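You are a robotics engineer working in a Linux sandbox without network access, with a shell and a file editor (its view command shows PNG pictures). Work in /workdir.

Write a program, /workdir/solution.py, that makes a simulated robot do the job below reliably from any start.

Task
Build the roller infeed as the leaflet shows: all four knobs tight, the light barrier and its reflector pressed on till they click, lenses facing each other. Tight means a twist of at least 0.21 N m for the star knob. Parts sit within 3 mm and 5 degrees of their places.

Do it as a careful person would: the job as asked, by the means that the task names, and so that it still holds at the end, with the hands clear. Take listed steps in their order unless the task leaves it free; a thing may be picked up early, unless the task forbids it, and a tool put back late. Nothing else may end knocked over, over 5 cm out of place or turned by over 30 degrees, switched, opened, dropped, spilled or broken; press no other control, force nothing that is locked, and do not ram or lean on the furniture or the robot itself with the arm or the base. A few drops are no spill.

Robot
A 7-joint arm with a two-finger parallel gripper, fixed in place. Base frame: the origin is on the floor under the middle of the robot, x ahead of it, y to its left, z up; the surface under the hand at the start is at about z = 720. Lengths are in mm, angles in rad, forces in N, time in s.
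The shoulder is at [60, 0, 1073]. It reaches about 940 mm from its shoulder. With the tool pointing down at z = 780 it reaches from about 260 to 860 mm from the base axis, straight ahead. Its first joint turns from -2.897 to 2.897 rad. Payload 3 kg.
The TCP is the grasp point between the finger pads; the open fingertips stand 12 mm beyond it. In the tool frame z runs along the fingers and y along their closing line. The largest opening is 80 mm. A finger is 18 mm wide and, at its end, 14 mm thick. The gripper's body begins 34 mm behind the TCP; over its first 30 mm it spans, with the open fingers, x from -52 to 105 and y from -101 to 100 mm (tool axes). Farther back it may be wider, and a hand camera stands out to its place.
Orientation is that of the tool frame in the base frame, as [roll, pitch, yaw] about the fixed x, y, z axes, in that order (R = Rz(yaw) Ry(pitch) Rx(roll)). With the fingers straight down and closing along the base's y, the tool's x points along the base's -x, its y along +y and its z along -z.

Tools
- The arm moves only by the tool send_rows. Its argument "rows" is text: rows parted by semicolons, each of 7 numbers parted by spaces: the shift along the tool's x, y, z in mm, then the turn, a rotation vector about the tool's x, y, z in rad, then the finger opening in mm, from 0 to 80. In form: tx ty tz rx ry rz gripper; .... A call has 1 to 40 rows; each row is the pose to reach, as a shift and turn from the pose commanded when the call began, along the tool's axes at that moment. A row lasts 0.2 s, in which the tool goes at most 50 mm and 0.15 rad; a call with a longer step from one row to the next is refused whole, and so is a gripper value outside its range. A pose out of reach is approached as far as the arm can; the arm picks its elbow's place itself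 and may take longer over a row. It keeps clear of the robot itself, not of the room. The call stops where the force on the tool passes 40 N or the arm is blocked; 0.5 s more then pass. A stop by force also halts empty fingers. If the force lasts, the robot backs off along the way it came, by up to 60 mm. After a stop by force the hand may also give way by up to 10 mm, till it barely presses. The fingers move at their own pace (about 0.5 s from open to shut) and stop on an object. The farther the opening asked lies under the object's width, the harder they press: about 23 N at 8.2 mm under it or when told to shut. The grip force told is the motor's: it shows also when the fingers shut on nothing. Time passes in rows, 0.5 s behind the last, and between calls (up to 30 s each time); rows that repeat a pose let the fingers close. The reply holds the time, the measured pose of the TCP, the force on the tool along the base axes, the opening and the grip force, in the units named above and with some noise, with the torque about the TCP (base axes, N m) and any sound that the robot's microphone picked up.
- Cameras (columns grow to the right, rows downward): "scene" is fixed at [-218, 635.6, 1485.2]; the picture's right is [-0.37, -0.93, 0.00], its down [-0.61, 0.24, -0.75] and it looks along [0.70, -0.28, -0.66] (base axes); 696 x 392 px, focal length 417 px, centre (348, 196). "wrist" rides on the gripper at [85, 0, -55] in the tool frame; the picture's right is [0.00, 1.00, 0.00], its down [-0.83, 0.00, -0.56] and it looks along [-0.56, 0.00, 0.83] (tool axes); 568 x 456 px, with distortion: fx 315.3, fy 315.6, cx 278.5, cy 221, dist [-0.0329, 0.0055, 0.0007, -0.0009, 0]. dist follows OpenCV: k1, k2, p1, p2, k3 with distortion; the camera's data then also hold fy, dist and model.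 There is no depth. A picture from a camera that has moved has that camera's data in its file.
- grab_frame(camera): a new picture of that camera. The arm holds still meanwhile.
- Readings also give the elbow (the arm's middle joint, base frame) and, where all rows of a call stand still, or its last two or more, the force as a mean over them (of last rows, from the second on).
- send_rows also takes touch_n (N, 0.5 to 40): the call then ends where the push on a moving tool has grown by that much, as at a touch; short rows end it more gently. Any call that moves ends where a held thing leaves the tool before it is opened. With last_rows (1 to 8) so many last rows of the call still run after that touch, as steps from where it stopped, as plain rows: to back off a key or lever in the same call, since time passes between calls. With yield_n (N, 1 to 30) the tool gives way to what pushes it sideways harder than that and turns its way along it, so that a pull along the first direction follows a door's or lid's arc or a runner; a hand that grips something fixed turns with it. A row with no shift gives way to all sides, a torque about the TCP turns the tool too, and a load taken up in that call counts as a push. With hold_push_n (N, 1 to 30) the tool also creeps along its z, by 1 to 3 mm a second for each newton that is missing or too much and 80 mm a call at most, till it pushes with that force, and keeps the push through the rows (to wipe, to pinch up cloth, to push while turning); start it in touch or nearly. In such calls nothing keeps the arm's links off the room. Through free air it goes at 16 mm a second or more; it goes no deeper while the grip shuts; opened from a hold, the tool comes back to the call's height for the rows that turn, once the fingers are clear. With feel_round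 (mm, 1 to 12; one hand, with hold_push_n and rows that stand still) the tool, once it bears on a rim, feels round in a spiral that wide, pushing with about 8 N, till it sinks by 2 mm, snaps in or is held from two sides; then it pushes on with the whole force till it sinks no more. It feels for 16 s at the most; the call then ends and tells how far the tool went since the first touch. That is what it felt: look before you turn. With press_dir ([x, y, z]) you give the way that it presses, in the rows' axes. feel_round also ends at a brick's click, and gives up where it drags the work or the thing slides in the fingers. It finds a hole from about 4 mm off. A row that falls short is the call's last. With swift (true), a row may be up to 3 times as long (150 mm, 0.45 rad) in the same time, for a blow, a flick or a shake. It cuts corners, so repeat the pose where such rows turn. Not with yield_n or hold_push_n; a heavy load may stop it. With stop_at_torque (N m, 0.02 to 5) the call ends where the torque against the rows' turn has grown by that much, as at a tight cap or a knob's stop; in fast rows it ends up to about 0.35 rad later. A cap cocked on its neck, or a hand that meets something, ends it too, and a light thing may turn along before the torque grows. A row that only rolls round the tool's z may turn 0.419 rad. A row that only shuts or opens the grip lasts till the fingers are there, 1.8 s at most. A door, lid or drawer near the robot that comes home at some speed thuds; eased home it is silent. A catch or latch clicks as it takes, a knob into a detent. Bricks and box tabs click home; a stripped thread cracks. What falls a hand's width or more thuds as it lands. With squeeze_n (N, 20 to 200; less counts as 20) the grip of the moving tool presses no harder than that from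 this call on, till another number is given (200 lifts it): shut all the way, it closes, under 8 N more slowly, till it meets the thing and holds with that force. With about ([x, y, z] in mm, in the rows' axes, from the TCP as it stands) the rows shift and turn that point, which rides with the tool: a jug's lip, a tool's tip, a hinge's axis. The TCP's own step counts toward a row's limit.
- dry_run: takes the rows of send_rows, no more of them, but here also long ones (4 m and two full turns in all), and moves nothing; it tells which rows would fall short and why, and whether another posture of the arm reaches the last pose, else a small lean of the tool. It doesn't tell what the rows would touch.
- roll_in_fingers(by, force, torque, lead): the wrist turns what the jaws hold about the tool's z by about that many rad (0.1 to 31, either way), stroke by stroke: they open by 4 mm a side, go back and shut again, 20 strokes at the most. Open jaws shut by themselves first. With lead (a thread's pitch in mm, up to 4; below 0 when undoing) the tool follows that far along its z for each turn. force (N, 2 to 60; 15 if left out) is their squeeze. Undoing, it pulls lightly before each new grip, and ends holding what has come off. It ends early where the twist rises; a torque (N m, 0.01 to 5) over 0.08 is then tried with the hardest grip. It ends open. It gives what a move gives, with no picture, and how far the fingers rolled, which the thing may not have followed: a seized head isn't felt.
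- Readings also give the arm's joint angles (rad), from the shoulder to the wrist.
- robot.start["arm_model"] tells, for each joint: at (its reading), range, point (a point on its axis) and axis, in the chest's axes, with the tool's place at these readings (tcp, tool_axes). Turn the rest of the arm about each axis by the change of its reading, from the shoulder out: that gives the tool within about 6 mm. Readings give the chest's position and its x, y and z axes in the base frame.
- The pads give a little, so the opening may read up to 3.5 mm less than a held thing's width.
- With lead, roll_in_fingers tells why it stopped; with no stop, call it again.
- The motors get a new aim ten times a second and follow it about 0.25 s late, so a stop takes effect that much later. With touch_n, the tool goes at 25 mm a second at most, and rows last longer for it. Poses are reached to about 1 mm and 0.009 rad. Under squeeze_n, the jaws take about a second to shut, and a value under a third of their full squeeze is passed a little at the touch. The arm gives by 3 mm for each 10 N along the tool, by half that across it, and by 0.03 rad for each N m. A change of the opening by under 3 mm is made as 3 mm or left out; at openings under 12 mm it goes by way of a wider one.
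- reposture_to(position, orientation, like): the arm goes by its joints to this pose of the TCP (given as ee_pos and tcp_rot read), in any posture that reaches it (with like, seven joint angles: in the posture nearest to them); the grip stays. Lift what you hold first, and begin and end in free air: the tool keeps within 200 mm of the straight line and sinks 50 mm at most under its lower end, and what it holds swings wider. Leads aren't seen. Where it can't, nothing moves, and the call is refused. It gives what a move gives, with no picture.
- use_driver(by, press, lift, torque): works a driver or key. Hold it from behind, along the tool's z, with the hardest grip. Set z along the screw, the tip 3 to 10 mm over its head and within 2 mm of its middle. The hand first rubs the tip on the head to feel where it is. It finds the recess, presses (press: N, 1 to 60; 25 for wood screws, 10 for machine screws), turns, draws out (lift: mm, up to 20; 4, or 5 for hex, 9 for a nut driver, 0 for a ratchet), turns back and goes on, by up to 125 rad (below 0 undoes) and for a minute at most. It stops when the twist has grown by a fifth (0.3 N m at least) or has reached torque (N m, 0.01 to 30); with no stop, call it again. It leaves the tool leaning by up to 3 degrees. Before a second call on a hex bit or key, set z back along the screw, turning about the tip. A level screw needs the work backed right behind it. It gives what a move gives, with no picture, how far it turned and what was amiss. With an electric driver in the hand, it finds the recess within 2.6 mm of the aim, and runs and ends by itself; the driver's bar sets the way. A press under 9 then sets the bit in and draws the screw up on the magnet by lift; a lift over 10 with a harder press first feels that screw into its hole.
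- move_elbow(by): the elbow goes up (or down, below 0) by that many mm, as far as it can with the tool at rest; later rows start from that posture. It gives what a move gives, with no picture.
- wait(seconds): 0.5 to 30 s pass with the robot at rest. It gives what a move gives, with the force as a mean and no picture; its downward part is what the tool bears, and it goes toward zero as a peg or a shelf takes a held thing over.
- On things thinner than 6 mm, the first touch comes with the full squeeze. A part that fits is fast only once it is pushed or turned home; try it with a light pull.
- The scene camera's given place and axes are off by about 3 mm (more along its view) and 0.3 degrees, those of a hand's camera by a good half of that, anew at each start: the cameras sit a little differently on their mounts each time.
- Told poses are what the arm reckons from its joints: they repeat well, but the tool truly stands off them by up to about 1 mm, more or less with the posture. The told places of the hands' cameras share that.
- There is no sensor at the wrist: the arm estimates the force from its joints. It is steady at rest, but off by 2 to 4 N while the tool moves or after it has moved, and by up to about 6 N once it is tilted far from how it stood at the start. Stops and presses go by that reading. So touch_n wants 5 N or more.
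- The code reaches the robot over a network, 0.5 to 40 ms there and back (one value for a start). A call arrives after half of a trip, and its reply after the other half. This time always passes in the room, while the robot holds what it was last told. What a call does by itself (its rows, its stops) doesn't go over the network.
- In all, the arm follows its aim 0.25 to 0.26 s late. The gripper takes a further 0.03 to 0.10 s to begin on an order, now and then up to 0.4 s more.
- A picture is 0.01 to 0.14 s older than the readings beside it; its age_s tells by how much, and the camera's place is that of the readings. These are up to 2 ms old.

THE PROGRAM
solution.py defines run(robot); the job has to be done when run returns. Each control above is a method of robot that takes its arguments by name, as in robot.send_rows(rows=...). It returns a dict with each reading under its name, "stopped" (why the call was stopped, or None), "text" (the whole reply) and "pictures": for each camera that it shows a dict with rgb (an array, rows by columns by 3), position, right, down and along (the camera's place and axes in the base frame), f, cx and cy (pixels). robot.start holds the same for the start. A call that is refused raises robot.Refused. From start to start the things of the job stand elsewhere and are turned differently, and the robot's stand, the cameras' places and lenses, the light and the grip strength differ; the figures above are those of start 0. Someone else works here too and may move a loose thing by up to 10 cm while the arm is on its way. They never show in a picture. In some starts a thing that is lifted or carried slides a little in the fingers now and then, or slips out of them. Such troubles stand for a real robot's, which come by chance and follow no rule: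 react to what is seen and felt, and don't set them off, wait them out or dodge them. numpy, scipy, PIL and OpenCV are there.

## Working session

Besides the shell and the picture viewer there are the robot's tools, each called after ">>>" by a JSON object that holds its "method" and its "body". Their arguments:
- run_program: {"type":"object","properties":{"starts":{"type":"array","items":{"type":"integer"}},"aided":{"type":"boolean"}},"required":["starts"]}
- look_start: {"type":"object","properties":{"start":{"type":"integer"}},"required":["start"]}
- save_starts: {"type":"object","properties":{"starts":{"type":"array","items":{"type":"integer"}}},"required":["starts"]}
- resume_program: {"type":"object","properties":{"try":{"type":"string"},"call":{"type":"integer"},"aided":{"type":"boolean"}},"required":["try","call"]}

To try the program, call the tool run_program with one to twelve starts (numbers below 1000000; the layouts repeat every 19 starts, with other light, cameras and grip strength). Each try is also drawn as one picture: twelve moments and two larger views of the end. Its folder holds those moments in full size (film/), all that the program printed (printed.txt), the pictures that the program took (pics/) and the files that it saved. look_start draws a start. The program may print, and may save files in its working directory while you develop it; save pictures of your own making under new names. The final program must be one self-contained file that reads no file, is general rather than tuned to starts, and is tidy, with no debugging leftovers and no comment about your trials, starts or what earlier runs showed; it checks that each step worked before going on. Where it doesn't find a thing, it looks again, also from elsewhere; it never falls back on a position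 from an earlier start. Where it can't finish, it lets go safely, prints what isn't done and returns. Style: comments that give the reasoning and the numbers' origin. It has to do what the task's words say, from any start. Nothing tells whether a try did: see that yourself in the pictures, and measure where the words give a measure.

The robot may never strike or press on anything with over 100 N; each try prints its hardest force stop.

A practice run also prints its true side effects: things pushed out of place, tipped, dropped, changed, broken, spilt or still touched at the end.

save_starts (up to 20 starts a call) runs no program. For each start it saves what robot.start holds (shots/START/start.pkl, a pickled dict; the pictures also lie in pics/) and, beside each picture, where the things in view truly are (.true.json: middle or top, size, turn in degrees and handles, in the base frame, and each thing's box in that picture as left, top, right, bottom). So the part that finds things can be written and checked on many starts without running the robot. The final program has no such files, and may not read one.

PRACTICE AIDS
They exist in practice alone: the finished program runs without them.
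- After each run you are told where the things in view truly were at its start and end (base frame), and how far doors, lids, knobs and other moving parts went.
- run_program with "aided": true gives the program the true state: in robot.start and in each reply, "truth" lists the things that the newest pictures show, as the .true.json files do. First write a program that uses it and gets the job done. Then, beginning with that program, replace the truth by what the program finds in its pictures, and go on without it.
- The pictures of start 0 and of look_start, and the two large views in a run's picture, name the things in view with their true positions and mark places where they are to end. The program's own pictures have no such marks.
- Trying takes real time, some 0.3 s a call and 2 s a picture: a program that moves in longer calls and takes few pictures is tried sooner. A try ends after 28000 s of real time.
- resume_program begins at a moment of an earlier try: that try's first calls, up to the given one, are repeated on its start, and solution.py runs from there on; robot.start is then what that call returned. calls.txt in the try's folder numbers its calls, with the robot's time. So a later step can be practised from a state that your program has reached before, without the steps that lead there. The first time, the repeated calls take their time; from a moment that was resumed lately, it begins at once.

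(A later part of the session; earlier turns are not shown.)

```bash
cd /workdir && cat src/35_search.py src/38_relief.py
```

```text
# ---------------------------------------------------------------------------
# Searching for a part whose pose isn't known.
# ---------------------------------------------------------------------------

class Volume:
    """A box of cells over the bench, each with the share of the views that show a colour there.

    Things already known say nothing, for or against, about the cells in line with them.
    """

    def __init__(self, views, colour, region, cell, known=()):
        self.origin, size = region
        self.cell, self.corner = cell, np.array([-size[0] / 2, -size[1] / 2, cell / 2])
        self.count = (np.array(size) // cell).astype(int)
        points = apply(self.origin, self.corner + cell * np.indices(self.count).reshape(3, -1).T)
        votes, voters = np.zeros((2, len(points)))
        for view in views:
            pixels = view.project(points)
            inside = view.within(pixels)
            if inside.any():
                clear = view.clear(known).astype(np.float32)
                seen = sample(np.dstack([view.solid(colour) * clear, clear]), pixels[inside])
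                votes[inside] += seen[:, 0]
                voters[inside] += seen[:, 1]
        # A cell that no view shows counts as half filled.
        self.filled = (((votes + 0.1) / (voters + 0.2)) ** 2).reshape(self.count)

    def peaks(self, height, most):
        """Places at that height which are fuller than their surroundings."""
        layer = self.filled[..., int(min(height // self.cell, self.count[2] - 1))]
        spot = ndimage.gaussian_filter(layer, 6 / self.cell) - ndimage.gaussian_filter(layer, 22 / self.cell)
        found = np.argwhere((spot == ndimage.maximum_filter(spot, 5)) & (spot > 0.08))
        found = found[np.argsort(-spot[tuple(found.T)])[:most]]
        return np.c_[self.corner[:2] + self.cell * found, np.full(len(found), height)]

    def score(self, shape, axes, middles):
        """How full each pose of the shape is, less how full the shell round it is.

        The shell counts half, as the cells behind a part look full too.
        """
        means = []
        for probes in shape.probes:
            points = (probes - shape.middle) @ axes.transpose(0, 2, 1) + middles[:, None]
            index = np.rint((points - self.corner) / self.cell).astype(int).clip(0, self.count - 1)
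            filled = self.filled[index[..., 0], index[..., 1], index[..., 2]]
            means.append(np.where(points[..., 2] > -2, filled, 0).mean(1))
        return means[0] - means[1] / 2

    def search(self, shape, rests, anchor=None):
        """Likely (score, pose) of a shape, the best first: lying in one of these ways or, with none, anyhow.

        Its anchor is tried on every peak at many turns. The best turn of each sector then climbs
        by steps along and about the shape's own axes.
        """
        lever = shape.middle - (shape.probes[0].mean(0) if anchor is None else anchor)
        if rests:
            yaws = Rotation.from_rotvec(np.outer(np.radians(np.arange(0, 360, 7.5)), Z)).as_matrix()
            tries = [((yaws @ rest[:3, :3]).reshape(8, -1, 3, 3), place) for rest in rests
                     for place in self.peaks(apply(rest, shape.middle - lever)[2], 40)]
        else:
            jitter = Rotation.from_rotvec(np.random.default_rng(0).uniform(-0.7, 0.7, (16, 3))).as_matrix()
            sectors = Rotation.create_group("O").as_matrix()[:, None] @ jitter
            tries = [(sectors, place) for height in range(10, self.cell * self.count[2], 12)
                     for place in self.peaks(height, 5)]
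        if not tries:
            return []
        axes, middles = [], []
        for sectors, place in tries:
            turns = sectors.reshape(-1, 3, 3)
            scores = self.score(shape, turns, place + turns @ lever).reshape(len(sectors), -1)
            axes += list(sectors[np.arange(len(sectors)), scores.argmax(1)])
            middles += [place] * len(sectors)
        axes = np.array(axes)
        middles = middles + axes @ lever
        scores = self.score(shape, axes, middles)
        for size in np.geomspace(max(shape.radius / 3, 8), 1.5, 10):
            for move in np.r_[np.eye(6), -np.eye(6)] * size:
                shifts, turns = axes @ move[:3], axes @ move[3:] / shape.radius
                if rests:
                    shifts, turns = shifts * (X + Y), turns * Z
                k = np.flatnonzero(np.linalg.norm(shifts + turns * shape.radius, axis=1) > size / 2)
                if len(k):
                    tried = Rotation.from_rotvec(turns[k]).as_matrix() @ axes[k], middles[k] + shifts[k]
                    new = self.score(shape, *tried)
                    up = new > scores[k]
                    axes[k[up]], middles[k[up]], scores[k[up]] = tried[0][up], tried[1][up], new[up]
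            keep = np.argsort(-scores)[:max(len(scores) * 2 // 3, 250)]
            axes, middles, scores = axes[keep], middles[keep], scores[keep]
        return [(score, self.origin @ pose(middle - turned @ shape.middle, turned))
                for score, turned, middle in zip(scores, axes, middles) if score > 0.25]


def rivals(shape, scored, places, ways):
    """Sorts poses into groups that claim the same place, each with its few different attitudes."""
    groups, tops = [], []
    for score, T in scored:
        k = next((k for k, group in enumerate(groups) if shape.overlaps(T, shape, group[0])), None)
        if k is None and len(groups) < places:
            groups.append([T])
            tops.append(score)
        elif k is not None and len(groups[k]) < ways and score > 0.65 * tops[k]:
            moved = [shift(*apply(U, shape.middle) - apply(T, shape.middle)) @ T for U in groups[k]]
            if all(shape.apart(M, U) > min(0.09 * shape.radius, 4.5) for M, U in zip(moved, groups[k])):
                groups[k].append(T)
    return groups


LYING = (8, 8, 4, 0.01, 0.01, 0.3)  # how far a guess may be off for a part on the bench
ANYHOW = (8, 8, 8, 0.3, 0.3, 0.3)
# True fits put 0.7 to 1.0 of their edge points on an edge; look-alikes reach about 0.6.
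GOOD, SURE = 0.55, 0.7


def locate(views, kind, region, known, most, anyhow=False):
    """Up to so many poses of parts of this kind in the region, other than the known things."""
    shape = kind.shape
    volume = Volume(views, shape.colour, region, 3 if anyhow else 4, known)
    found = []
    for group in rivals(shape, volume.search(shape, None if anyhow else kind.looks), most + 3, 12 if anyhow else 6):
        fits = [fit(views, shape, T, ANYHOW if anyhow else LYING, others=known) for T in group]
        fits = [f for f in fits if f.tried > 55 and credible(views, shape, f, known)]
        if fits:
            found.append(max(fits, key=lambda f: f.share))
        if sum(f.share > SURE for f in distinct(shape, found)) >= most:
            break
    return distinct(shape, found)[:most]


def credible(views, shape, found, known):
    """Whether a fit lies on edges, has the right colour and keeps out of the known things."""
    return (found.share > GOOD and coloured(views, shape, found.pose, known) > 0.5
            and not any(shape.overlaps(found.pose, *thing, share=0.25) for thing in known))


def distinct(shape, fits):
    """The fits, the best first, without those that overlap a better one."""
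    kept = []
    for f in sorted(fits, key=lambda f: -f.share):
        if not any(shape.overlaps(f.pose, shape, other.pose) for other in kept):
            kept.append(f)
    return kept


def coloured(views, shape, T, others=()):
    """The share of the shape's visible bulk that has its colour in the pictures."""
    points, seen = apply(T, shape.probes[0]), [np.zeros(1)]
    for view in views:
        pixels = view.project(points)
        shown = view.within(pixels) & ~view.hidden(points, others)
        if shown.any():
            seen.append(sample(view.solid(shape.colour), pixels[shown]))
    return np.concatenate(seen).mean()


def locate_frame(views, region, cell):
    """The frame's best fit, or None. Its two ends differ only in the notches, so both are tried."""
    poses = Volume(views, FRAME.colour, region, cell).search(FRAME, [np.eye(4)], anchor=np.array([0, 74, 30]))

    def best(guesses):
        return max((fit(views, FRAME, T, (15, 15, 1, 0.003, 0.003, 0.1), rounds=WIDE) for T in guesses),
                   key=lambda f: f.share ** 3 * f.tried)

    if not poses:
        return None
    rough = best(T for group in rivals(FRAME, poses, 4, 3) for T in group).pose
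    found = best(rough @ shift(x) @ turn(Z * a) for x in np.arange(-60, 61, 15) for a in (0, HALF))
    return found if found.share > GOOD and found.tried > 90 else None


def pushed_poses(views, assembly, T):
    """Poses within 11 cm of T on the bench at which the members of an assembly have their colours."""
    steps, yaws = np.arange(-110, 111, 5.0), np.arange(-4, 5) * 0.08
    shifts = np.stack(np.meshgrid(steps, steps, [0], indexing="ij"), -1)
    scores = np.zeros((len(yaws), len(steps), len(steps)))
    for (k, yaw), view, (shape, U) in itertools.product(enumerate(yaws), views, assembly.members):
        inner, shell = (apply(T @ turn(Z * yaw) @ U, probes[:40]) for probes in shape.probes)
        filled = [sample(view.solid(shape.colour), view.project(points + shifts)).mean(2) for points in (inner, shell)]
        scores[k] += filled[0] - filled[1] / 2
    peaks = np.argwhere(scores == ndimage.maximum_filter(scores, 3))
    peaks = peaks[np.argsort(-scores[tuple(peaks.T)])[:6]]
    return [shift(steps[i], steps[j]) @ T @ turn(Z * yaws[k]) for k, i, j in peaks]


def calibrate(far, near, camera, frame):
    """Finds how the camera sits on its mount, together with the frame's pose, from views all round.

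    The spreads are the task's: 3 mm and 0.3 degrees for a camera, 1 mm for the arm's height. The
    far views lead, as the same error is fewer pixels there.
    """
    def placed(x):
        camera.mount = nudge(x[6:])
        return level(frame) @ nudge(x[:6])

    def residuals(x):
        T = placed(x)
        return np.concatenate([misses(v, T, m) for v, m in zip(views, found)])

    spread = np.array([5, 5, 1, 0.003, 0.003, 0.02, 3, 3, 3, 0.005, 0.005, 0.005])
    for x in [0 * spread, *np.random.default_rng(0).normal(0, spread / 2, (8, 12))]:
        for views, reach in [*((far, r) for r in (8, 5, 3)), *((far + near, r) for r in (8, 5, 3, 2, 2))]:
            found = [edge_matches(v, FRAME, placed(x), reach) for v in views]
            x = settle(residuals, x, spread, 0.6 * reach)
        if agreement(near, FRAME, placed(x)).share > 0.8:
            return placed(x)
    raise Setback("the pictures of the frame don't agree")


def patch(view, T, centre, a, b, others):
    """Pixels of a small rectangle on a part's face, or None if the face is turned away or hidden."""
    steps = np.linspace(-1, 1, 5)
    points = apply(T, [centre + i * a + j * b for i in steps for j in steps])
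    outward = T[:3, :3] @ unit(np.cross(a, b))
    pixels = view.project(points)
    facing = outward @ unit(view.eye - points[12])
    if facing > 0.35 and view.within(pixels).all() and not view.hidden(points + outward, others).any():
        return pixels
    return None


def marks_agree(view, kind, T, others):
    """Whether a picture bears out that a sensor's lens and socket are where this pose has them.

    The lens is the one spot that lacks the housing's colour. The socket is a shaded pit in its end.
    """
    depth, height = kind.shape.corners[:, 1:].max(0)
    for side, z in itertools.product((1, -1), (LENS_HEIGHT, height - LENS_HEIGHT)):
        pixels = patch(view, T, np.array([0, side * depth, z]), 4 * Z * side, 5 * X, others)
        if pixels is not None:
            if (sample(view.shade(kind.shape.colour), pixels).mean() < 0.5) != (side > 0 and z == LENS_HEIGHT):
                return False
    for side, z in ((-1, 0), (1, height)):
        parts = [patch(view, T, np.array([0, y, z]), 3.5 * X * side, w * Y, others)
                 for y, w in ((0, 1.5), (depth - 2.2, 0.6), (2.2 - depth, 0.6))]
        if all(p is not None for p in parts):
            middle, *rim = (np.log(sample(view.rgb.max(2), p).mean() + 4) for p in parts)
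            if (abs(middle - np.mean(rim)) > 0.12) != (side < 0):
                return False
    return True


# ---------------------------------------------------------------------------
# What stands in the way: heights over the bench, on a grid in the base frame.
# ---------------------------------------------------------------------------

CELL = 2.0
GRID_CORNER, GRID_SIZE = np.array([-500.0, -1100.0]), (800, 1100)  # covers all that the arm reaches
GRID = GRID_CORNER + CELL * np.indices(GRID_SIZE, np.float32).transpose(1, 2, 0)
# The leaflets are tents of card. Stereo shows them leaning back by 31 degrees, 262 mm high.
LEAFLET_SLOPE, TALLEST = np.tan(np.radians(59)), 280.0


def cells(points):
    index = np.rint((points[..., :2] - GRID_CORNER) / CELL).astype(int).clip(0, np.array(GRID_SIZE) - 1)
    return index[..., 0], index[..., 1]


def grown(grid, by):
    size = 2 * int(round(by / CELL)) + 1
    form = cv2.MORPH_ELLIPSE if size < 30 else cv2.MORPH_RECT  # wide ellipses are slow
    return cv2.dilate(grid, cv2.getStructuringElement(form, (size, size)))


def stereo(left, right, known):
    """Points on whatever has texture and isn't known, from two views side by side."""
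    width, height = left.size
    focal, base = left.focal[0], right.eye - left.eye
    down = unit(np.cross(left.pose[:3, 2], base))
    u, v = np.meshgrid(np.arange(width), np.arange(height))
    rays = np.dstack([(u - width / 2) / focal, (v - height / 2) / focal, np.ones(u.shape)]) @ np.array(
        [unit(base), down, np.cross(unit(base), down)])
    greys, usable = [], []
    for view in (left, right):
        pixels = view.project(view.eye + 100 * rays)
        greys.append(sample(cv2.GaussianBlur(view.tones[..., 0], (0, 0), 0.7), pixels).astype(np.uint8))
        usable.append(view.within(pixels) & (sample(cv2.erode(view.clear(known), np.ones((11, 11))), pixels) > 0))
    matcher = cv2.StereoSGBM_create(0, 64, 7, P1=200, P2=1600, disp12MaxDiff=1, uniquenessRatio=15,
                                    speckleWindowSize=150, speckleRange=1, mode=cv2.STEREO_SGBM_MODE_HH)
    padded = [cv2.copyMakeBorder(grey, 0, 0, 64, 0, cv2.BORDER_REPLICATE) for grey in greys]
    disparity = matcher.compute(*padded)[:, 64:] / 16
    textured = np.abs(cv2.Sobel(greys[0], cv2.CV_32F, 1, 0)) / 8 > 3  # grey levels a pixel: over the grain
    good = (disparity > 5) & textured & usable[0] & usable[1][v, (u - disparity).astype(int).clip(0, width - 1)]
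    return left.eye + rays[good] * (focal * np.linalg.norm(base) / disparity[good])[:, None]


def bench_behind(views, points, known=(), inset=1):
    """For each point, in how many views the bench's colour, or a known thing, shows there."""
    count = np.zeros(len(points), int)
    for view in views:
        mask = (np.uint8(view.shade("bench") > 0.5) | view.outline(*known)) & view.clear()
        pixels = view.project(points)
        inside = view.within(pixels)
        if inside.any():
            count[inside] += sample(cv2.erode(mask, np.ones((2 * inset + 1,) * 2)), pixels[inside]) > 0
    return count


def leaflet_heights(points, bare):
    """Heights of the leaflets, of which stereo gives only the print.

    Each is the best vote for a foot line. It runs on till the bench shows bare, and what lies
    behind its ridge counts as just as high.
    """
    heights = np.zeros(GRID_SIZE, np.float32)
    points = points[(points[:, 2] > TABLE + 60) & (points[:, 2] < TABLE + TALLEST)][::3]
    while len(points) > 100:
        back = (points[:, 2] - TABLE) / LEAFLET_SLOPE
        votes = []
        for angle in np.radians(np.arange(360)):
            way = np.array([np.cos(angle), np.sin(angle)])
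            counts, edges = np.histogram(points[:, :2] @ way - back, 400, (0, 1600))
            counts = np.convolve(counts, [1, 2, 1], "same") / 2
            votes.append((counts.max(), edges[counts.argmax()] + 2, way))
        count, foot, way = max(votes, key=lambda vote: vote[0])
        if count < 100:
            break
        along = np.array([-way[1], way[0]])
        off, at = np.abs(points[:, :2] @ way - back - foot), points[:, :2] @ along
        line = np.median(at[off < 6]) + np.arange(-450, 451, CELL)
        open_bench = bare[cells(line[:, None] * along + (foot + 25) * way)]
        low = line[(line < line[225]) & open_bench].max(initial=line[0])
        high = line[(line > line[225]) & open_bench].min(initial=line[-1])
        ramp = ((GRID @ way - foot) * LEAFLET_SLOPE).clip(0, TALLEST)
        if high - low > 100 and points[off < 6, 2].std() > 25:  # not a sliver, nor a low heap
            heights = np.maximum(heights, ramp * (np.abs(GRID @ along - (low + high) / 2) < (high - low) / 2))
        points = points[(off > 25) | (np.abs(at - (low + high) / 2) > (high - low) / 2 + 25) & (off > 6)]
    return heights.astype(np.float32)


def clutter_heights(points, bare):
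    """Heights of the other things. A true surface gives several points in each 10 mm cube.

    Plain faces give no stereo: what covers the bench counts as high as the points near it, up to 50 mm.
    """
    points = points[(points[:, 2] > TABLE + 20) & (points[:, 2] < TABLE + TALLEST)]
    _, cube, count = np.unique(points // 10, axis=0, return_inverse=True, return_counts=True)
    points = points[count[cube] >= 6]
    heights = np.zeros(GRID_SIZE, np.float32)
    np.maximum.at(heights, cells(points), points[:, 2] - TABLE)
    _, labels, sizes, _ = cv2.connectedComponentsWithStats(np.uint8(bare))
    rim = cv2.convexHull(cv2.findNonZero(np.uint8(labels == 1 + sizes[1:, cv2.CC_STAT_AREA].argmax())))
    beyond = grown(cv2.fillConvexPoly(np.ones(GRID_SIZE, np.uint8), rim, 0), 24)
    covered = cv2.morphologyEx(np.uint8(~bare & (beyond == 0)), cv2.MORPH_OPEN, np.ones((7, 7)))
    heights *= grown(covered, 12)
    return np.maximum(heights, np.minimum(grown(heights, 100), 50) * covered)
```

```bash
cd /workdir && cat src/20_shapes.py src/30_vision.py; cat dev/x_log.py dev/mk.sh dev/ed.py dev/lg.sh dev/st.py
```

```text
# ---------------------------------------------------------------------------
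# Shapes. Every part is a few prisms, which give its edges, outline and bulk.
# ---------------------------------------------------------------------------

ALONG = {"z": np.eye(4),                         # outline in (x, y)
         "x": pose(axes=np.c_[Y, Z, X]),         # outline in (y, z)
         "y": pose(axes=np.c_[Z, X, Y])}         # outline in (z, x)


class Prism:
    """An outline drawn out from lo to hi along one of the part's axes.

    `edges` names those worth fitting: the "lo" rim, the "hi" rim and the "side" edges.
    A prism that isn't `solid` (a hole's rim) hides nothing.
    """

    def __init__(self, outline, lo, hi, along="z", edges="lo hi side", solid=True):
        xy = np.asarray(outline, float)
        if cross2(xy, np.roll(xy, -1, 0)).sum() < 0:
            xy = xy[::-1]
        self.xy, self.run = xy, np.roll(xy, -1, 0) - xy
        self.lo, self.hi, self.solid, self.T = lo, hi, solid, ALONG[along]
        count, axes = len(xy), self.T[:3, :3]
        self.low, self.high = (np.c_[xy, np.full(count, h)] @ axes.T for h in (lo, hi))
        side = unit(np.c_[self.run[:, 1], -self.run[:, 0], np.zeros(count)]) @ axes.T
        up, before = np.tile(axes[:, 2], (count, 1)), np.roll(side, 1, 0)
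        # Facets that meet at under 45 degrees stand for a curve: they show only as its outline.
        sharp = (side * before).sum(1) < 0.7
        always = np.ones(count, bool)
        kinds = {"lo": (self.low, np.roll(self.low, -1, 0), side, -up, always),
                 "hi": (self.high, np.roll(self.high, -1, 0), side, up, always),
                 "side": (self.low, self.high, side, before, sharp)}
        self.edges = [kinds[name] for name in edges.split()]

    def covers(self, xy):
        """Whether points lie within the outline (by counting crossings)."""
        rise = xy[:, None, 1] - self.xy[:, 1]
        share = rise / np.where(self.run[:, 1] == 0, 1e-12, self.run[:, 1])
        spans = (rise < 0) != (rise < self.run[:, 1])
        return (spans & (xy[:, None, 0] < self.xy[:, 0] + share * self.run[:, 0])).sum(1) % 2 == 1

    def hides(self, points, eye):
        """Whether the prism stands between the points and the eye."""
        p, d = points @ self.T[:3, :3], (eye - points) @ self.T[:3, :3]
        to = self.xy - p[:, None, :2]
        slant = cross2(d[:, None, :2], self.run) + 1e-12
        t, share = cross2(to, self.run) / slant, cross2(to, d[:, None, :2]) / slant
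        height = p[:, None, 2] + t * d[:, None, 2]
        hit = ((t > 0) & (t < 1) & (share >= 0) & (share <= 1)
               & (height > self.lo) & (height < self.hi)).any(1)
        for cap in (self.lo, self.hi):
            t = (cap - p[:, 2]) / (d[:, 2] + 1e-12)
            hit |= (t > 0) & (t < 1) & self.covers(p[:, :2] + t[:, None] * d[:, :2])
        return hit

    def distance(self, points):
        """Distance from the prism's surface, below zero inside."""
        p = points @ self.T[:3, :3]
        to = p[:, None, :2] - self.xy
        share = np.clip((to * self.run).sum(2) / (self.run ** 2).sum(1), 0, 1)
        across = np.linalg.norm(to - share[..., None] * self.run, axis=2).min(1)
        across = np.where(self.covers(p[:, :2]), -across, across)
        along = np.maximum(self.lo - p[:, 2], p[:, 2] - self.hi)
        outside = np.hypot(np.maximum(across, 0), np.maximum(along, 0))
        return outside + np.minimum(np.maximum(across, along), 0)

    def skin(self, pitch):
        """Points all over the surface, no farther apart than the pitch."""
        rim = np.vstack([spaced(a, a + run, pitch)[:-1] for a, run in zip(self.xy, self.run)])
        cap = np.array(list(itertools.product(*(spaced(a.min(), a.max(), pitch) for a in self.xy.T))))
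        cap = cap[self.covers(cap)]
        layers = [*((rim, h) for h in spaced(self.lo, self.hi, pitch)), (cap, self.lo), (cap, self.hi)]
        return apply(self.T, np.vstack([np.c_[xy, np.full(len(xy), h)] for xy, h in layers]))


def rectangle(a0, a1, b0, b1):
    return [(a0, b0), (a1, b0), (a1, b1), (a0, b1)]


def circle(radius, a=0.0, b=0.0, facets=36):
    angle = np.arange(facets) * 2 * np.pi / facets
    return np.c_[a + radius * np.cos(angle), b + radius * np.sin(angle)]


def box(x0, x1, y0, y1, z0, z1, **options):
    return Prism(rectangle(x0, x1, y0, y1), z0, z1, **options)


class Shape:
    """A part's prisms and the name of its colour (see COLOURS)."""

    def __init__(self, colour, *prisms, middle=None):
        self.colour = colour
        self.solids = [p for p in prisms if p.solid]
        self.corners = np.vstack([np.r_[p.low, p.high] for p in self.solids])
        self.middle = (self.corners.min(0) + self.corners.max(0)) / 2 if middle is None else np.array(middle)
        self.radius = np.linalg.norm(self.corners - self.middle, axis=1).max()
        groups = [group for p in prisms for group in p.edges]
        self.edges = [np.concatenate(column) for column in zip(*groups)]

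    def hides(self, points, eye):
        hit = np.zeros(len(points), bool)
        ray = unit(eye - points)
        near = np.linalg.norm(np.cross(self.middle - points, ray), axis=1) < self.radius
        for prism in self.solids if near.any() else ():
            hit[near] |= prism.hides(points[near], eye)
        return hit

    def distance(self, points):
        return np.min([p.distance(points) for p in self.solids], axis=0)

    def apart(self, T, U):
        """How far the shape at T sticks out of the shape at U."""
        return self.distance(apply(inverse(U) @ T, self.corners[::len(self.corners) // 48 + 1])).max()

    def overlaps(self, T, other, U, share=0.12):
        """Whether the shape at T has that share of its bulk in common with another at U."""
        points = apply(inverse(U) @ T, self.probes[0])
        near = ((points > other.corners.min(0) - 1) & (points < other.corners.max(0) + 1)).all(1)
        return near.mean() > share and (other.distance(points[near]) < 0.5).sum() > share * len(points)

    @functools.cache
    def skin(self, pitch):
        return np.vstack([p.skin(pitch) for p in self.solids])

    def probes(self):
        """Random points in the shape and in a shell round it, to compare with what is seen."""
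        low, high = self.corners.min(0) - 8, self.corners.max(0) + 8
        points = np.random.default_rng(0).uniform(low, high, (6000, 3))
        distance = self.distance(points)
        return points[distance < -0.5][:80], points[(distance > 3) & (distance < 8)][:160]

    def edge_points(self, eye, step):
        """Points on the edges that the eye sees, with each edge's direction and outward side."""
        a, b, one, other, sharp = self.edges
        sees_one, sees_other = (((eye - a) * n).sum(1) > 0 for n in (one, other))
        keep = (sees_one != sees_other) | (sees_one & sharp)
        a, run, out = a[keep], (b - a)[keep], unit(one + other)[keep]
        # Even spacing along all the edges, end to end.
        length = np.linalg.norm(run, axis=1)
        ends = np.cumsum(length)
        at = np.arange(step / 2, ends[-1], step) if len(ends) else np.zeros(0)
        k = np.searchsorted(ends, at)
        back = ends[k] - at
        points = a[k] + run[k] * (1 - back / length[k])[:, None]
        # Corners are rounded in the pictures: stay off the ends of straight edges.
        margin = np.where(length[k] > 5, np.minimum(step / 2, length[k] / 4), 0)
        good = (back >= margin) & (length[k] - back >= margin)
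        good &= ~self.hides(points + 0.15 * out[k], eye)
        return points[good], unit(run[k])[good], out[k][good]


def hidden(points, eye, things):
    """Which points lie behind one of these (shape, pose)."""
    hit = np.zeros(len(points), bool)
    for shape, T in things:
        back = inverse(T)
        hit |= shape.hides(apply(back, points), apply(back, eye))
    return hit


class Assembly:
    """Several (shape, pose) whose edges are fitted as one shape's. The first carries the others."""

    def __init__(self, members):
        self.members, self.middle, self.probes = members, members[0][0].middle, members[0][0].probes

    def edge_points(self, eye, step):
        found = []
        for k, (shape, T) in enumerate(self.members):
            points, run, out = shape.edge_points(apply(inverse(T), eye), step)
            points, run, out = apply(T, points), run @ T[:3, :3].T, out @ T[:3, :3].T
            seen = ~hidden(points + 0.6 * out, eye, self.members[:k] + self.members[k + 1:])
            found.append((points[seen], run[seen], out[seen]))
        return map(np.concatenate, zip(*found))


# ---------------------------------------------------------------------------
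# Pictures: projection, colours, and fitting a shape's edges.
# ---------------------------------------------------------------------------

# Ranges of warmth, greenness and lightness (see hues), each taken from the bench top's. That
# cancels a camera's colour cast and exposure. Grey lies 0.3 below the bench in warmth.
COLOURS = {"bench": [((-0.13, 0.38), (-0.07, 0.07), (-0.9, 0.5))],  # with the rollers' board
           "grey": [((-0.55, -0.17), (-0.12, 0.05), (-9, 9))],
           "metal": [((-0.55, -0.2), (-0.12, 0.05), (-0.45, 9))],
           "black": [((-0.6, -0.06), (-0.15, 0.1), (-9, -0.45)),
                     ((-0.6, 0.1), (-0.15, 0.1), (-9, -1.15)),  # too dark to have a hue
                     ((-0.55, -0.2), (-0.12, 0.05), (-9, -0.15))],  # with the lamp's sheen
           "green": [((-9, -0.12), (0.1, 9), (-9, 9))],
           "yellow": [((0.4, 9), (0.17, 9), (-9, 9))],
           "red": [((0.1, 9), (-9, -0.24), (-9, 9))],
           "blue": [((-9, -0.55), (-0.3, 0.12), (-9, 9))]}


def hues(rgb):
    """Warmth, greenness and lightness. As logarithms, the first two don't change in a shadow."""
    red, green, blue = np.log(cv2.GaussianBlur(rgb, (0, 0), 0.8) + 4).transpose(2, 0, 1)
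    return np.dstack([red - blue, green - (red + blue) / 2, (red + green + blue) / 3])


class Camera:
    """What is learnt about a camera: how it truly sits on its mount, and how it shows the bench."""

    def __init__(self):
        self.mount, self.tint = np.eye(4), None

    def learn_tint(self, views):
        """The bench is the common colour that is 0.3 warmer than the common grey."""
        seen = np.concatenate([hues(v.rgb)[::3, ::3, :2].reshape(-1, 2) for v in views])
        counts, warmth = np.histogram(seen[np.abs(seen[:, 1]) < 0.12, 0], 150, (-0.5, 1))
        counts = ndimage.gaussian_filter1d(counts.astype(float), 3)
        self.tint = np.array([warmth[30 + np.argmax(counts[30:] * counts[:-30])], 0])
        for width in (0.12, 0.06, 0.04):
            self.tint = np.median(seen[(np.abs(seen - self.tint) < (0.08, width)).all(1)], axis=0)


def told_pose(picture):
    """The camera's pose as the robot tells it; its axes come rounded."""
    axes = np.c_[picture["right"], picture["down"], picture["along"]]
    return pose(picture["position"], Rotation.from_matrix(axes).as_matrix())


class View:
    """One picture with its camera's pose and lens, and the hand's pose when it was taken."""

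    def __init__(self, picture, camera, tool=None, blinds=()):
        self.rgb = np.asarray(picture["rgb"])[..., :3].astype(np.float32)
        self.size = np.array(self.rgb.shape[1::-1])
        self.focal = np.array([picture["f"], picture.get("fy", picture["f"])])
        self.centre = np.array([picture["cx"], picture["cy"]])
        self.dist = np.asarray(picture.get("dist", np.zeros(5)), float)
        self.told, self.camera, self.tool = told_pose(picture), camera, tool
        self.blinds = list(blinds)  # (shape, pose) of what rides in front of the lens
        red, green, blue = self.rgb.transpose(2, 0, 1)
        # Brightness and two colour differences: linear in the pixels, so blur doesn't move an edge.
        self.tones = np.dstack([(red + green + blue) / 3, red - blue, green - (red + blue) / 2])
        self.shades = {}

    @property
    def pose(self):
        return self.told @ self.camera.mount

    @property
    def eye(self):
        return self.pose[:3, 3]

    def project(self, points):
        """Pixels of points in the base frame (OpenCV's distortion model)."""
        local = apply(inverse(self.pose), points)
        depth = np.maximum(local[..., 2], 1e-3)
        x, y = (local[..., 0] / depth).clip(-2, 2), (local[..., 1] / depth).clip(-2, 2)
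        k1, k2, p1, p2, k3 = self.dist
        r2 = x * x + y * y
        gain = 1 + r2 * (k1 + r2 * (k2 + r2 * k3)) + 2 * (p1 * y + p2 * x)
        return np.stack([x * gain + p2 * r2, y * gain + p1 * r2], -1) * self.focal + self.centre

    def within(self, pixels, margin=3):
        return ((pixels >= margin) & (pixels <= self.size - 1 - margin)).all(-1)

    def hidden(self, points, others=()):
        return hidden(points, self.eye, [*self.blinds, *others])

    def outline(self, *things):
        """The mask that these (shape, pose) fill."""
        mask = np.zeros(self.rgb.shape[:2], np.uint8)
        for shape, T in things:
            for prism in shape.solids:
                rims = self.project(apply(T, np.stack([prism.low, prism.high])))
                low, high = np.round(rims * 8).astype(np.int32)
                walls = np.stack([low, np.roll(low, -1, 0), np.roll(high, -1, 0), high], 1)
                for face in (low, high, *walls):
                    cv2.fillPoly(mask, [face], 1, shift=3)
        return mask

    def clear(self, others=()):
        """The mask of what is neither a finger nor one of these things."""
        return 1 - cv2.dilate(self.outline(*self.blinds, *others), np.ones((5, 5), np.uint8))

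    def shade(self, colour):
        """For each pixel, from 0 to 1, how well it has this colour."""
        if colour not in self.shades:
            seen = hues(self.rgb) - np.r_[self.camera.tint, 0].astype(np.float32)
            bench = (np.abs(seen[..., :2]) < (0.08, 0.04)).all(2)
            seen[..., 2] -= np.median(seen[..., 2][bench] if bench.mean() > 0.01 else seen[..., 2])
            room = [(np.minimum(seen - low, high - seen) / np.float32([0.08, 0.04, 0.2])).min(2)
                    for low, high in np.float32(COLOURS[colour]).transpose(0, 2, 1)]
            self.shades[colour] = (0.5 + np.max(room, axis=0)).clip(0, 1)
        return self.shades[colour]

    def solid(self, colour):
        """Like shade, but a sensor's housing is taken as a whole, with its lens."""
        shade = self.shade(colour)
        if colour in ("red", "blue"):
            shade = shade.copy()
            for rim in cv2.findContours(np.uint8(shade > 0.5), cv2.RETR_EXTERNAL, cv2.CHAIN_APPROX_SIMPLE)[0]:
                cv2.fillConvexPoly(shade, cv2.convexHull(rim), 1)
        return shade


def sample(image, pixels):
    """Bilinear values of an image at an array of pixel positions."""
    grid = np.asarray(pixels, np.float32)
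    flat = grid.reshape(-1, 2)
    rows = np.resize(flat, (-(-len(flat) // 512), 512, 2))  # remap limits a row's length
    values = cv2.remap(image, rows[..., 0], rows[..., 1], cv2.INTER_LINEAR,
                       borderMode=cv2.BORDER_REPLICATE)
    return values.reshape(-1, *image.shape[2:])[:len(flat)].reshape(*grid.shape[:-1], *image.shape[2:])


def edge_matches(view, shape, T, reach, others=(), by_colour=False):
    """Searches across each visible edge of the shape for that edge in the picture.

    Returns the shape's points, the pixels found for them, the edges' normals in the picture,
    and how many points were tried.
    """
    eye = apply(inverse(T), view.eye)
    mm_per_pixel = max(np.linalg.norm(eye - shape.middle), 60) / view.focal[0]
    points, run, out = shape.edge_points(eye, 4 * mm_per_pixel)
    world = apply(T, points)
    pixels = view.project(world)
    keep = view.within(pixels, reach + 3)
    keep[keep] = ~view.hidden(apply(T, points + 0.6 * out)[keep], others)
    points, run, out, pixels = points[keep], run[keep], out[keep], pixels[keep]
    if not len(points):
        return points, pixels, pixels, 0
    along = unit(view.project(apply(T, points + 0.1 * run)) - pixels)
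    normal = along[:, ::-1] * [1, -1]
    outward = ((view.project(apply(T, points + 0.1 * out)) - pixels) * normal).sum(1)
    normal *= np.where(outward < 0, -1, 1)[:, None]
    steps = np.arange(-reach - 3, reach + 3.01, 0.5)
    grid = (pixels[:, None, None] + steps[None, :, None, None] * normal[:, None, None]
            + np.array([-1.0, 0, 1])[None, None, :, None] * along[:, None, None])
    if by_colour:
        # Only the outer outline counts: there the part's colour ends.
        rim = sample(view.outline((shape, T)).astype(np.float32), pixels + 2.5 * normal) < 0.3
        total = np.cumsum(sample(view.solid(shape.colour), grid).mean(2), axis=1)
        strength = (2 * total[:, 5:-7] - total[:, :-12] - total[:, 10:-2]) / 5 * rim[:, None]
        least, tried = 0.3, int(rim.sum())
    else:
        profile = sample(view.tones, grid).mean(2)
        strength = np.linalg.norm(profile[:, 8:-4] - profile[:, 4:-8], axis=2)
        least, tried = 6.0, len(points)  # grain leaves about 2 grey levels here
    steps = steps[6:-6]
    peak = np.zeros(strength.shape, bool)
    peak[:, 1:-1] = (strength[:, 1:-1] >= strength[:, :-2]) & (strength[:, 1:-1] > strength[:, 2:])
    best = (strength * peak * np.exp(-0.5 * (steps / reach) ** 2)).argmax(1).clip(1, len(steps) - 2)
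    row = np.arange(len(best))
    before, top, after = (strength[row, best + k] for k in (-1, 0, 1))
    offset = steps[best] + 0.25 * (after - before) / np.maximum(2 * top - before - after, 1e-6)
    good = peak[row, best] & (top > least)
    return points[good], (pixels + offset[:, None] * normal)[good], normal[good], tried


def settle(residuals, start, spread, scale):
    """Robust Gauss-Newton: least pixel residuals, with each unknown held to 0 +- its spread.

    Errors along one edge go together, so a point counts as if it were good to only 1 px.
    """
    x, spread = np.array(start, float), np.asarray(spread, float)
    probes = np.diag(np.minimum(spread, 1) * 1e-3)
    for _ in range(4):
        r = residuals(x)
        J = np.stack([(residuals(x + h) - r) / h.sum() for h in probes], 1)
        weight = 1 / (1 + (r / scale) ** 2) ** 2
        normal = J.T @ (J * weight[:, None]) + np.diag(spread ** -2)
        x -= np.linalg.solve(normal, J.T @ (weight * r) + x / spread ** 2)
    return x


def misses(view, T, matches):
    points, pixels, normal, _ = matches
    return ((view.project(apply(T, points)) - pixels) * normal).sum(1)


# The rounds of a fit: how many pixels each searches across an edge, and whether by colour alone.
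COARSE = ((16, True), (10, True), (5, True), (3, False), (2, False), (2, False))
FINE = ((6, False), (4, False), (3, False), (2, False), (2, False))
WIDE = ((10, False), *FINE)
Fit = collections.namedtuple("Fit", "pose share tried")


def fit(views, shape, T, spread, pivot=None, rounds=COARSE, others=()):
    """Fits a shape's pose to pictures, from the guess T.

    `spread` says how far the guess may be off (3 shifts, 3 turns) in the axes of `pivot`, by
    default the base's axes at the part's middle.
    """
    pivot = shift(*apply(T, shape.middle)) if pivot is None else pivot
    rest, x = inverse(pivot) @ T, np.zeros(6)
    views = [v for v in views if v.within(v.project(apply(T, shape.probes[1]))).any()]
    if not views:
        return Fit(T, 0.0, 0)

    def placed(x):
        return pivot @ nudge(x) @ rest

    for reach, by_colour in rounds:
        found = [edge_matches(v, shape, placed(x), reach, others, by_colour) for v in views]

        def residuals(x):
            return np.concatenate([misses(v, placed(x), m) for v, m in zip(views, found)])

        x = settle(residuals, x, spread, 0.6 * reach)
    return agreement(views, shape, placed(x), others)


def agreement(views, shape, T, others=()):
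    """The share of the shape's visible edge points that lie on an edge in the pictures, and their number."""
    found = [edge_matches(v, shape, T, 2, others) for v in views]
    tried = sum(m[3] for m in found)
    return Fit(T, sum((np.abs(misses(v, T, m)) < 0.9).sum() for v, m in zip(views, found)) / max(tried, 1), tried)




# ---- development wrapper ----
import pickle, time, traceback
np.set_printoptions(suppress=True, precision=2, linewidth=220)
RESUME = None
class Proxy:
    def __init__(s, robot):
        s.r, s.n, s.f, s.t0, s.start, s.Refused, s.truth, s.metas = robot, 0, open('log.txt', 'w'), time.time(), robot.start, robot.Refused, None, []
        s.clock = 0; s.spent = collections.Counter()
    def log(s, *a):
        print('%4d %4.0f %4.0f' % (s.n, time.time() - s.t0, s.clock), *a, file=s.f, flush=True)
    def __getattr__(s, name):
        def call(**k):
            t = time.time(); o = getattr(s.r, name)(**k); s.spent[name] += time.time() - t; s.n += 1; s.last = o; s.clock = o.get('clock', s.clock)
            if o.get('truth'): s.truth = o['truth']
            if name != 'grab_frame':
                extra = o['text'].split(']]')[-1].replace('\n', ' ')[:170]
                rows = k.pop('rows', '')
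                s.log('  .', name[:4], rows.count(';') + 1, {a: b for a, b in k.items() if a not in ('press_dir', 'like', 'position', 'orientation')} or '', o['ee_pos'], 'F', o['force'], 'Tz', o['ft_torque'][2], 'gap', o['finger_gap'], 'q3 %.2f' % o['joint angles'][2], extra)
            return o
        return call
def short(x):
    if isinstance(x, np.ndarray) and x.shape == (4, 4): return str(np.r_[x[:3, 3], turn_of(x)])
    if isinstance(x, Move): return 'Move(hold %s w%.0f take %s leave %s goal %s lean %.0f %s)' % (short(x.hold.pose), x.hold.width, x.take, x.leave, short(x.goal), np.degrees(angle_between((x.goal @ x.hold.pose)[:3, 2], -Z)), 'SEAT' if x.seated else 'stop')
    if isinstance(x, Part): return '%s@%s' % (x.kind.name, x.middle.round(1))
    if isinstance(x, Seat): return 'seat%d' % [s is x for s in SEATS].index(True)
    if isinstance(x, Fit): return 'Fit(%.2f/%d)' % x[1:]
    if isinstance(x, (tuple, list)): return '[' + ' '.join(map(short, x[:4])) + ']'
    if isinstance(x, (float, np.floating)): return '%.2f' % x
    if isinstance(x, View): return 'v%d' % x.n
    return '' if callable(x) else str(x)[:60]
plain_run, plain_look = run, Bench.look
def run(robot):
    P = Proxy(robot); G = globals(); fits = []; jobs = []
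    def look(self):
        v = plain_look(self); v.n = P.n; v.truth = P.last.get('truth')
        p = {k: x for k, x in P.last['pictures']['wrist'].items() if k != 'rgb'}; j = jobs[0]
        with open('views.pkl', 'ab') as f:
            pickle.dump(dict(p, n=P.n, tool=self.arm.tool, gap=self.arm.gap, truth=v.truth, mount=self.camera.mount, tint=self.camera.tint, frame=self.frame, mounted=len(self.mounted),
                loose=[(q.kind.name, q.pose) for q in self.loose], held=j.part and ([q is j.part for q in self.loose].index(True), j.hold.pose)), f)
        return v
    Bench.look = look
    def true_of(part):
        ts = [t for t in P.truth or [] if t['name'] == part.kind.name]
        if not ts: return ''
        t = min(ts, key=lambda t: np.linalg.norm(t['centre'] - part.middle))
        return 'truth off %s yaw %s tilt %s' % ((part.middle - t['centre']).round(1), t['yaw'], t['tilt'])
    plain_agreement = agreement
    def agree(*a, **k):
        f = plain_agreement(*a, **k); fits.append(f); return f
    G['agreement'] = agree
    def spy(cls, name, after=None):
        plain = getattr(cls, name)
        def wrapped(self, *a, **k):
            n0 = len(fits); before = self.hold.pose if name == 'see_hold' else a[0].pose if name in ('confirm', 'read_marks') else None
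            try: r = plain(self, *a, **k)
            except Exception as e:
                P.log(name, short(a), 'RAISED', repr(e), short(fits[n0:][-4:])); raise
            P.log(name, short(a), '->', short(r), (short(fits[n0:][:1] + fits[n0:][-1:]) + 'x%d' % (len(fits) - n0)) if len(fits) > n0 else '', after(self, a, r, before) if after else ''); del fits[:]
            return r
        setattr(cls, name, wrapped)
    spy(Bench, 'confirm', lambda s, a, r, b: 'moved %s %s' % (six_of(inverse(b) @ a[0].pose), true_of(a[0])))
    spy(Bench, 'read_marks', lambda s, a, r, b: 'turned %s' % turn_of(inverse(b) @ a[0].pose))
    spy(Bench, 'frame_in', lambda s, a, r, b: 'd %s' % (six_of(inverse(s.frame) @ r) * [1, 1, 1, 1e3, 1e3, 1e3]))
    spy(Bench, 'find_missing', lambda s, a, r, b: 'missing %s; last %s' % ([k.name for k in KINDS if s.missing(k)], [(short(p), p.pose[2, :3].round(2), true_of(p)) for p in s.loose[-1:]]))
    spy(Bench, 'search'); spy(Bench, 'review', lambda s, a, r, b: len(s.loose)); spy(Bench, 'explore', lambda s, a, r, b: six_of(s.camera.mount))
    spy(Job, 'see_hold', lambda s, a, r, b: 'slid %s %s' % (six_of(inverse(s.hold.pose) @ b), true_of(s.part)))
    spy(Bench, 'travel', lambda s, a, r, b: 'err %s' % (six_of(inverse(s.arm.aim) @ s.arm.tool) * [1, 1, 1, 1e3, 1e3, 1e3]))
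    spy(Job, 'plan'); spy(Job, 'lower', lambda s, a, r, b: 'off %s' % six_of(inverse(a[0]) @ s.arm.tool @ inverse(s.hold.pose)))
    spy(Job, 'feel_in'); spy(Job, 'lift'); spy(Job, 'start_thread'); spy(Job, 'free_turn', lambda s, a, r, b: len(r))
    spy(Job, 'see_star', lambda s, a, r, b: 'yaw %.0f %s' % (np.degrees(bearing(a[0].pose[:3, 0])) % 72, true_of(a[0])))
    plain_fill, plain_init = Job.fill, Job.__init__
    def init(self, r):
        plain_init(self, r); jobs.append(self)
    Job.__init__ = init
    def fill(self, seat):
        b = self.bench; P.log('=== FILL', short(seat), seat.kind.name)
        pickle.dump(dict(n=P.n, frame=b.frame, mount=b.camera.mount, tint=b.camera.tint, fixed=b.fixed.astype(np.float16), spots=b.spots, mounted=len(b.mounted), loose=[(p.kind.name, p.pose) for p in b.loose], opening=b.arm.opening, aim=b.arm.aim, camera=b.arm.camera, linkage=b.arm.linkage.__dict__), open('state%02d.pkl' % len(b.mounted), 'wb'))
        plain_fill(self, seat)
    Job.fill = fill
    if RESUME:
        S = pickle.load(open(RESUME, 'rb')); P.n = S['n']
        class A(Arm):
            def __init__(a, r):
                a.robot, a.linkage = r, Linkage.__new__(Linkage); a.linkage.__dict__.update(S['linkage']); a.camera = S['camera']
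                a.do(r.send_rows, rows='0 0 0 0 0 0 %s' % S['opening']); a.opening = S['opening']
        G['Arm'] = A
        def build(self):
            b = self.bench; b.frame, b.camera.mount, b.camera.tint, b.fixed, b.spots = S['frame'], S['mount'], S['tint'], S['fixed'].astype(np.float32), S['spots']
            b.mounted = SEATS[:S['mounted']]; b.loose = [Part({k.name: k for k in KINDS}[n], T) for n, T in S['loose']]
            if 'experiment' in G: return experiment(self, P)
            for seat in SEATS[S['mounted']:]: self.fill(seat)
        Job.build = build
    try: plain_run(P)
    except Exception: print(traceback.format_exc()[-900:])
    print('calls', P.n, 'real %.0f' % (time.time() - P.t0), 'sim %.0f' % P.clock, {k[:4]: round(v) for k, v in P.spent.items()})
#!/bin/bash
cd /workdir; cat src/*.py "$@" > solution.py; python -m py_compile solution.py && wc -l solution.py
def sub(f,a,b,n=1):
    import glob; f=glob.glob('/workdir/src/%s*'%f)[0] if f[0].isdigit() else f
    s=open(f).read(); assert s.count(a)>=1,(f,a); open(f,'w').write(s.replace(a,b,n))
def cut(f,a,b,new):
    import glob; f=glob.glob('/workdir/src/%s*'%f)[0] if f[0].isdigit() else f
    s=open(f).read(); i=s.index(a); j=s.index(b,i+1) if b else len(s); open(f,'w').write(s[:i]+new+s[j:])
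#!/bin/bash
# lg.sh RUN from to [grep -v pattern]
f=$(ls -d /workdir/runs/$1*)/log.txt
awk -v a=${2:-0} -v b=${3:-99999} '$1>=a && $1<=b' $f | grep -Ev "${4:-  \. |travel| plan }" | sed -e 's/Fit//g' -e 's/  */ /g' -e 's/-0\. /0 /g' -e 's/ 0\. / 0 /g' -e 's/; the commanded pose now.*//' -e 's/star knob/knob/g' -e 's/-> None//' -e 's/the force on the tool changed by as much as was asked/touch/' | cut -d' ' -f2,5- | cut -c1-${W:-190}
from rv import *
START=pickle.load(open('/workdir/shots/0/start.pkl','rb'))
class Fake: start=START
def job_of(run,k):
    S=pickle.load(open(glob.glob('/workdir/runs/%s*/state%02d.pkl'%(run,k))[0],'rb')); j=Job(Fake()); b=j.bench
    b.frame,b.camera.mount,b.camera.tint,b.fixed,b.spots=S['frame'],S['mount'],S['tint'],S['fixed'].astype(np.float32),S['spots']
    b.mounted=SEATS[:S['mounted']]; b.loose=[Part(NAMES[n],T) for n,T in S['loose']]; b.arm.linkage.__dict__.update(S['linkage']); return j
def show(b,H=None,top=150):
    B=b.facing(); j,i=np.meshgrid(np.arange(650),np.arange(400)); c=cells(apply(B,np.dstack([j*2-650,420-i*2,0*i])))
    H=(Relief(b.fixed,b.things(),None,8).tight if H is None else H)[c]; im=cv2.applyColorMap((H.clip(0,top)*255/top).astype(np.uint8),cv2.COLORMAP_TURBO); im[H<1]=0
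    return im
```

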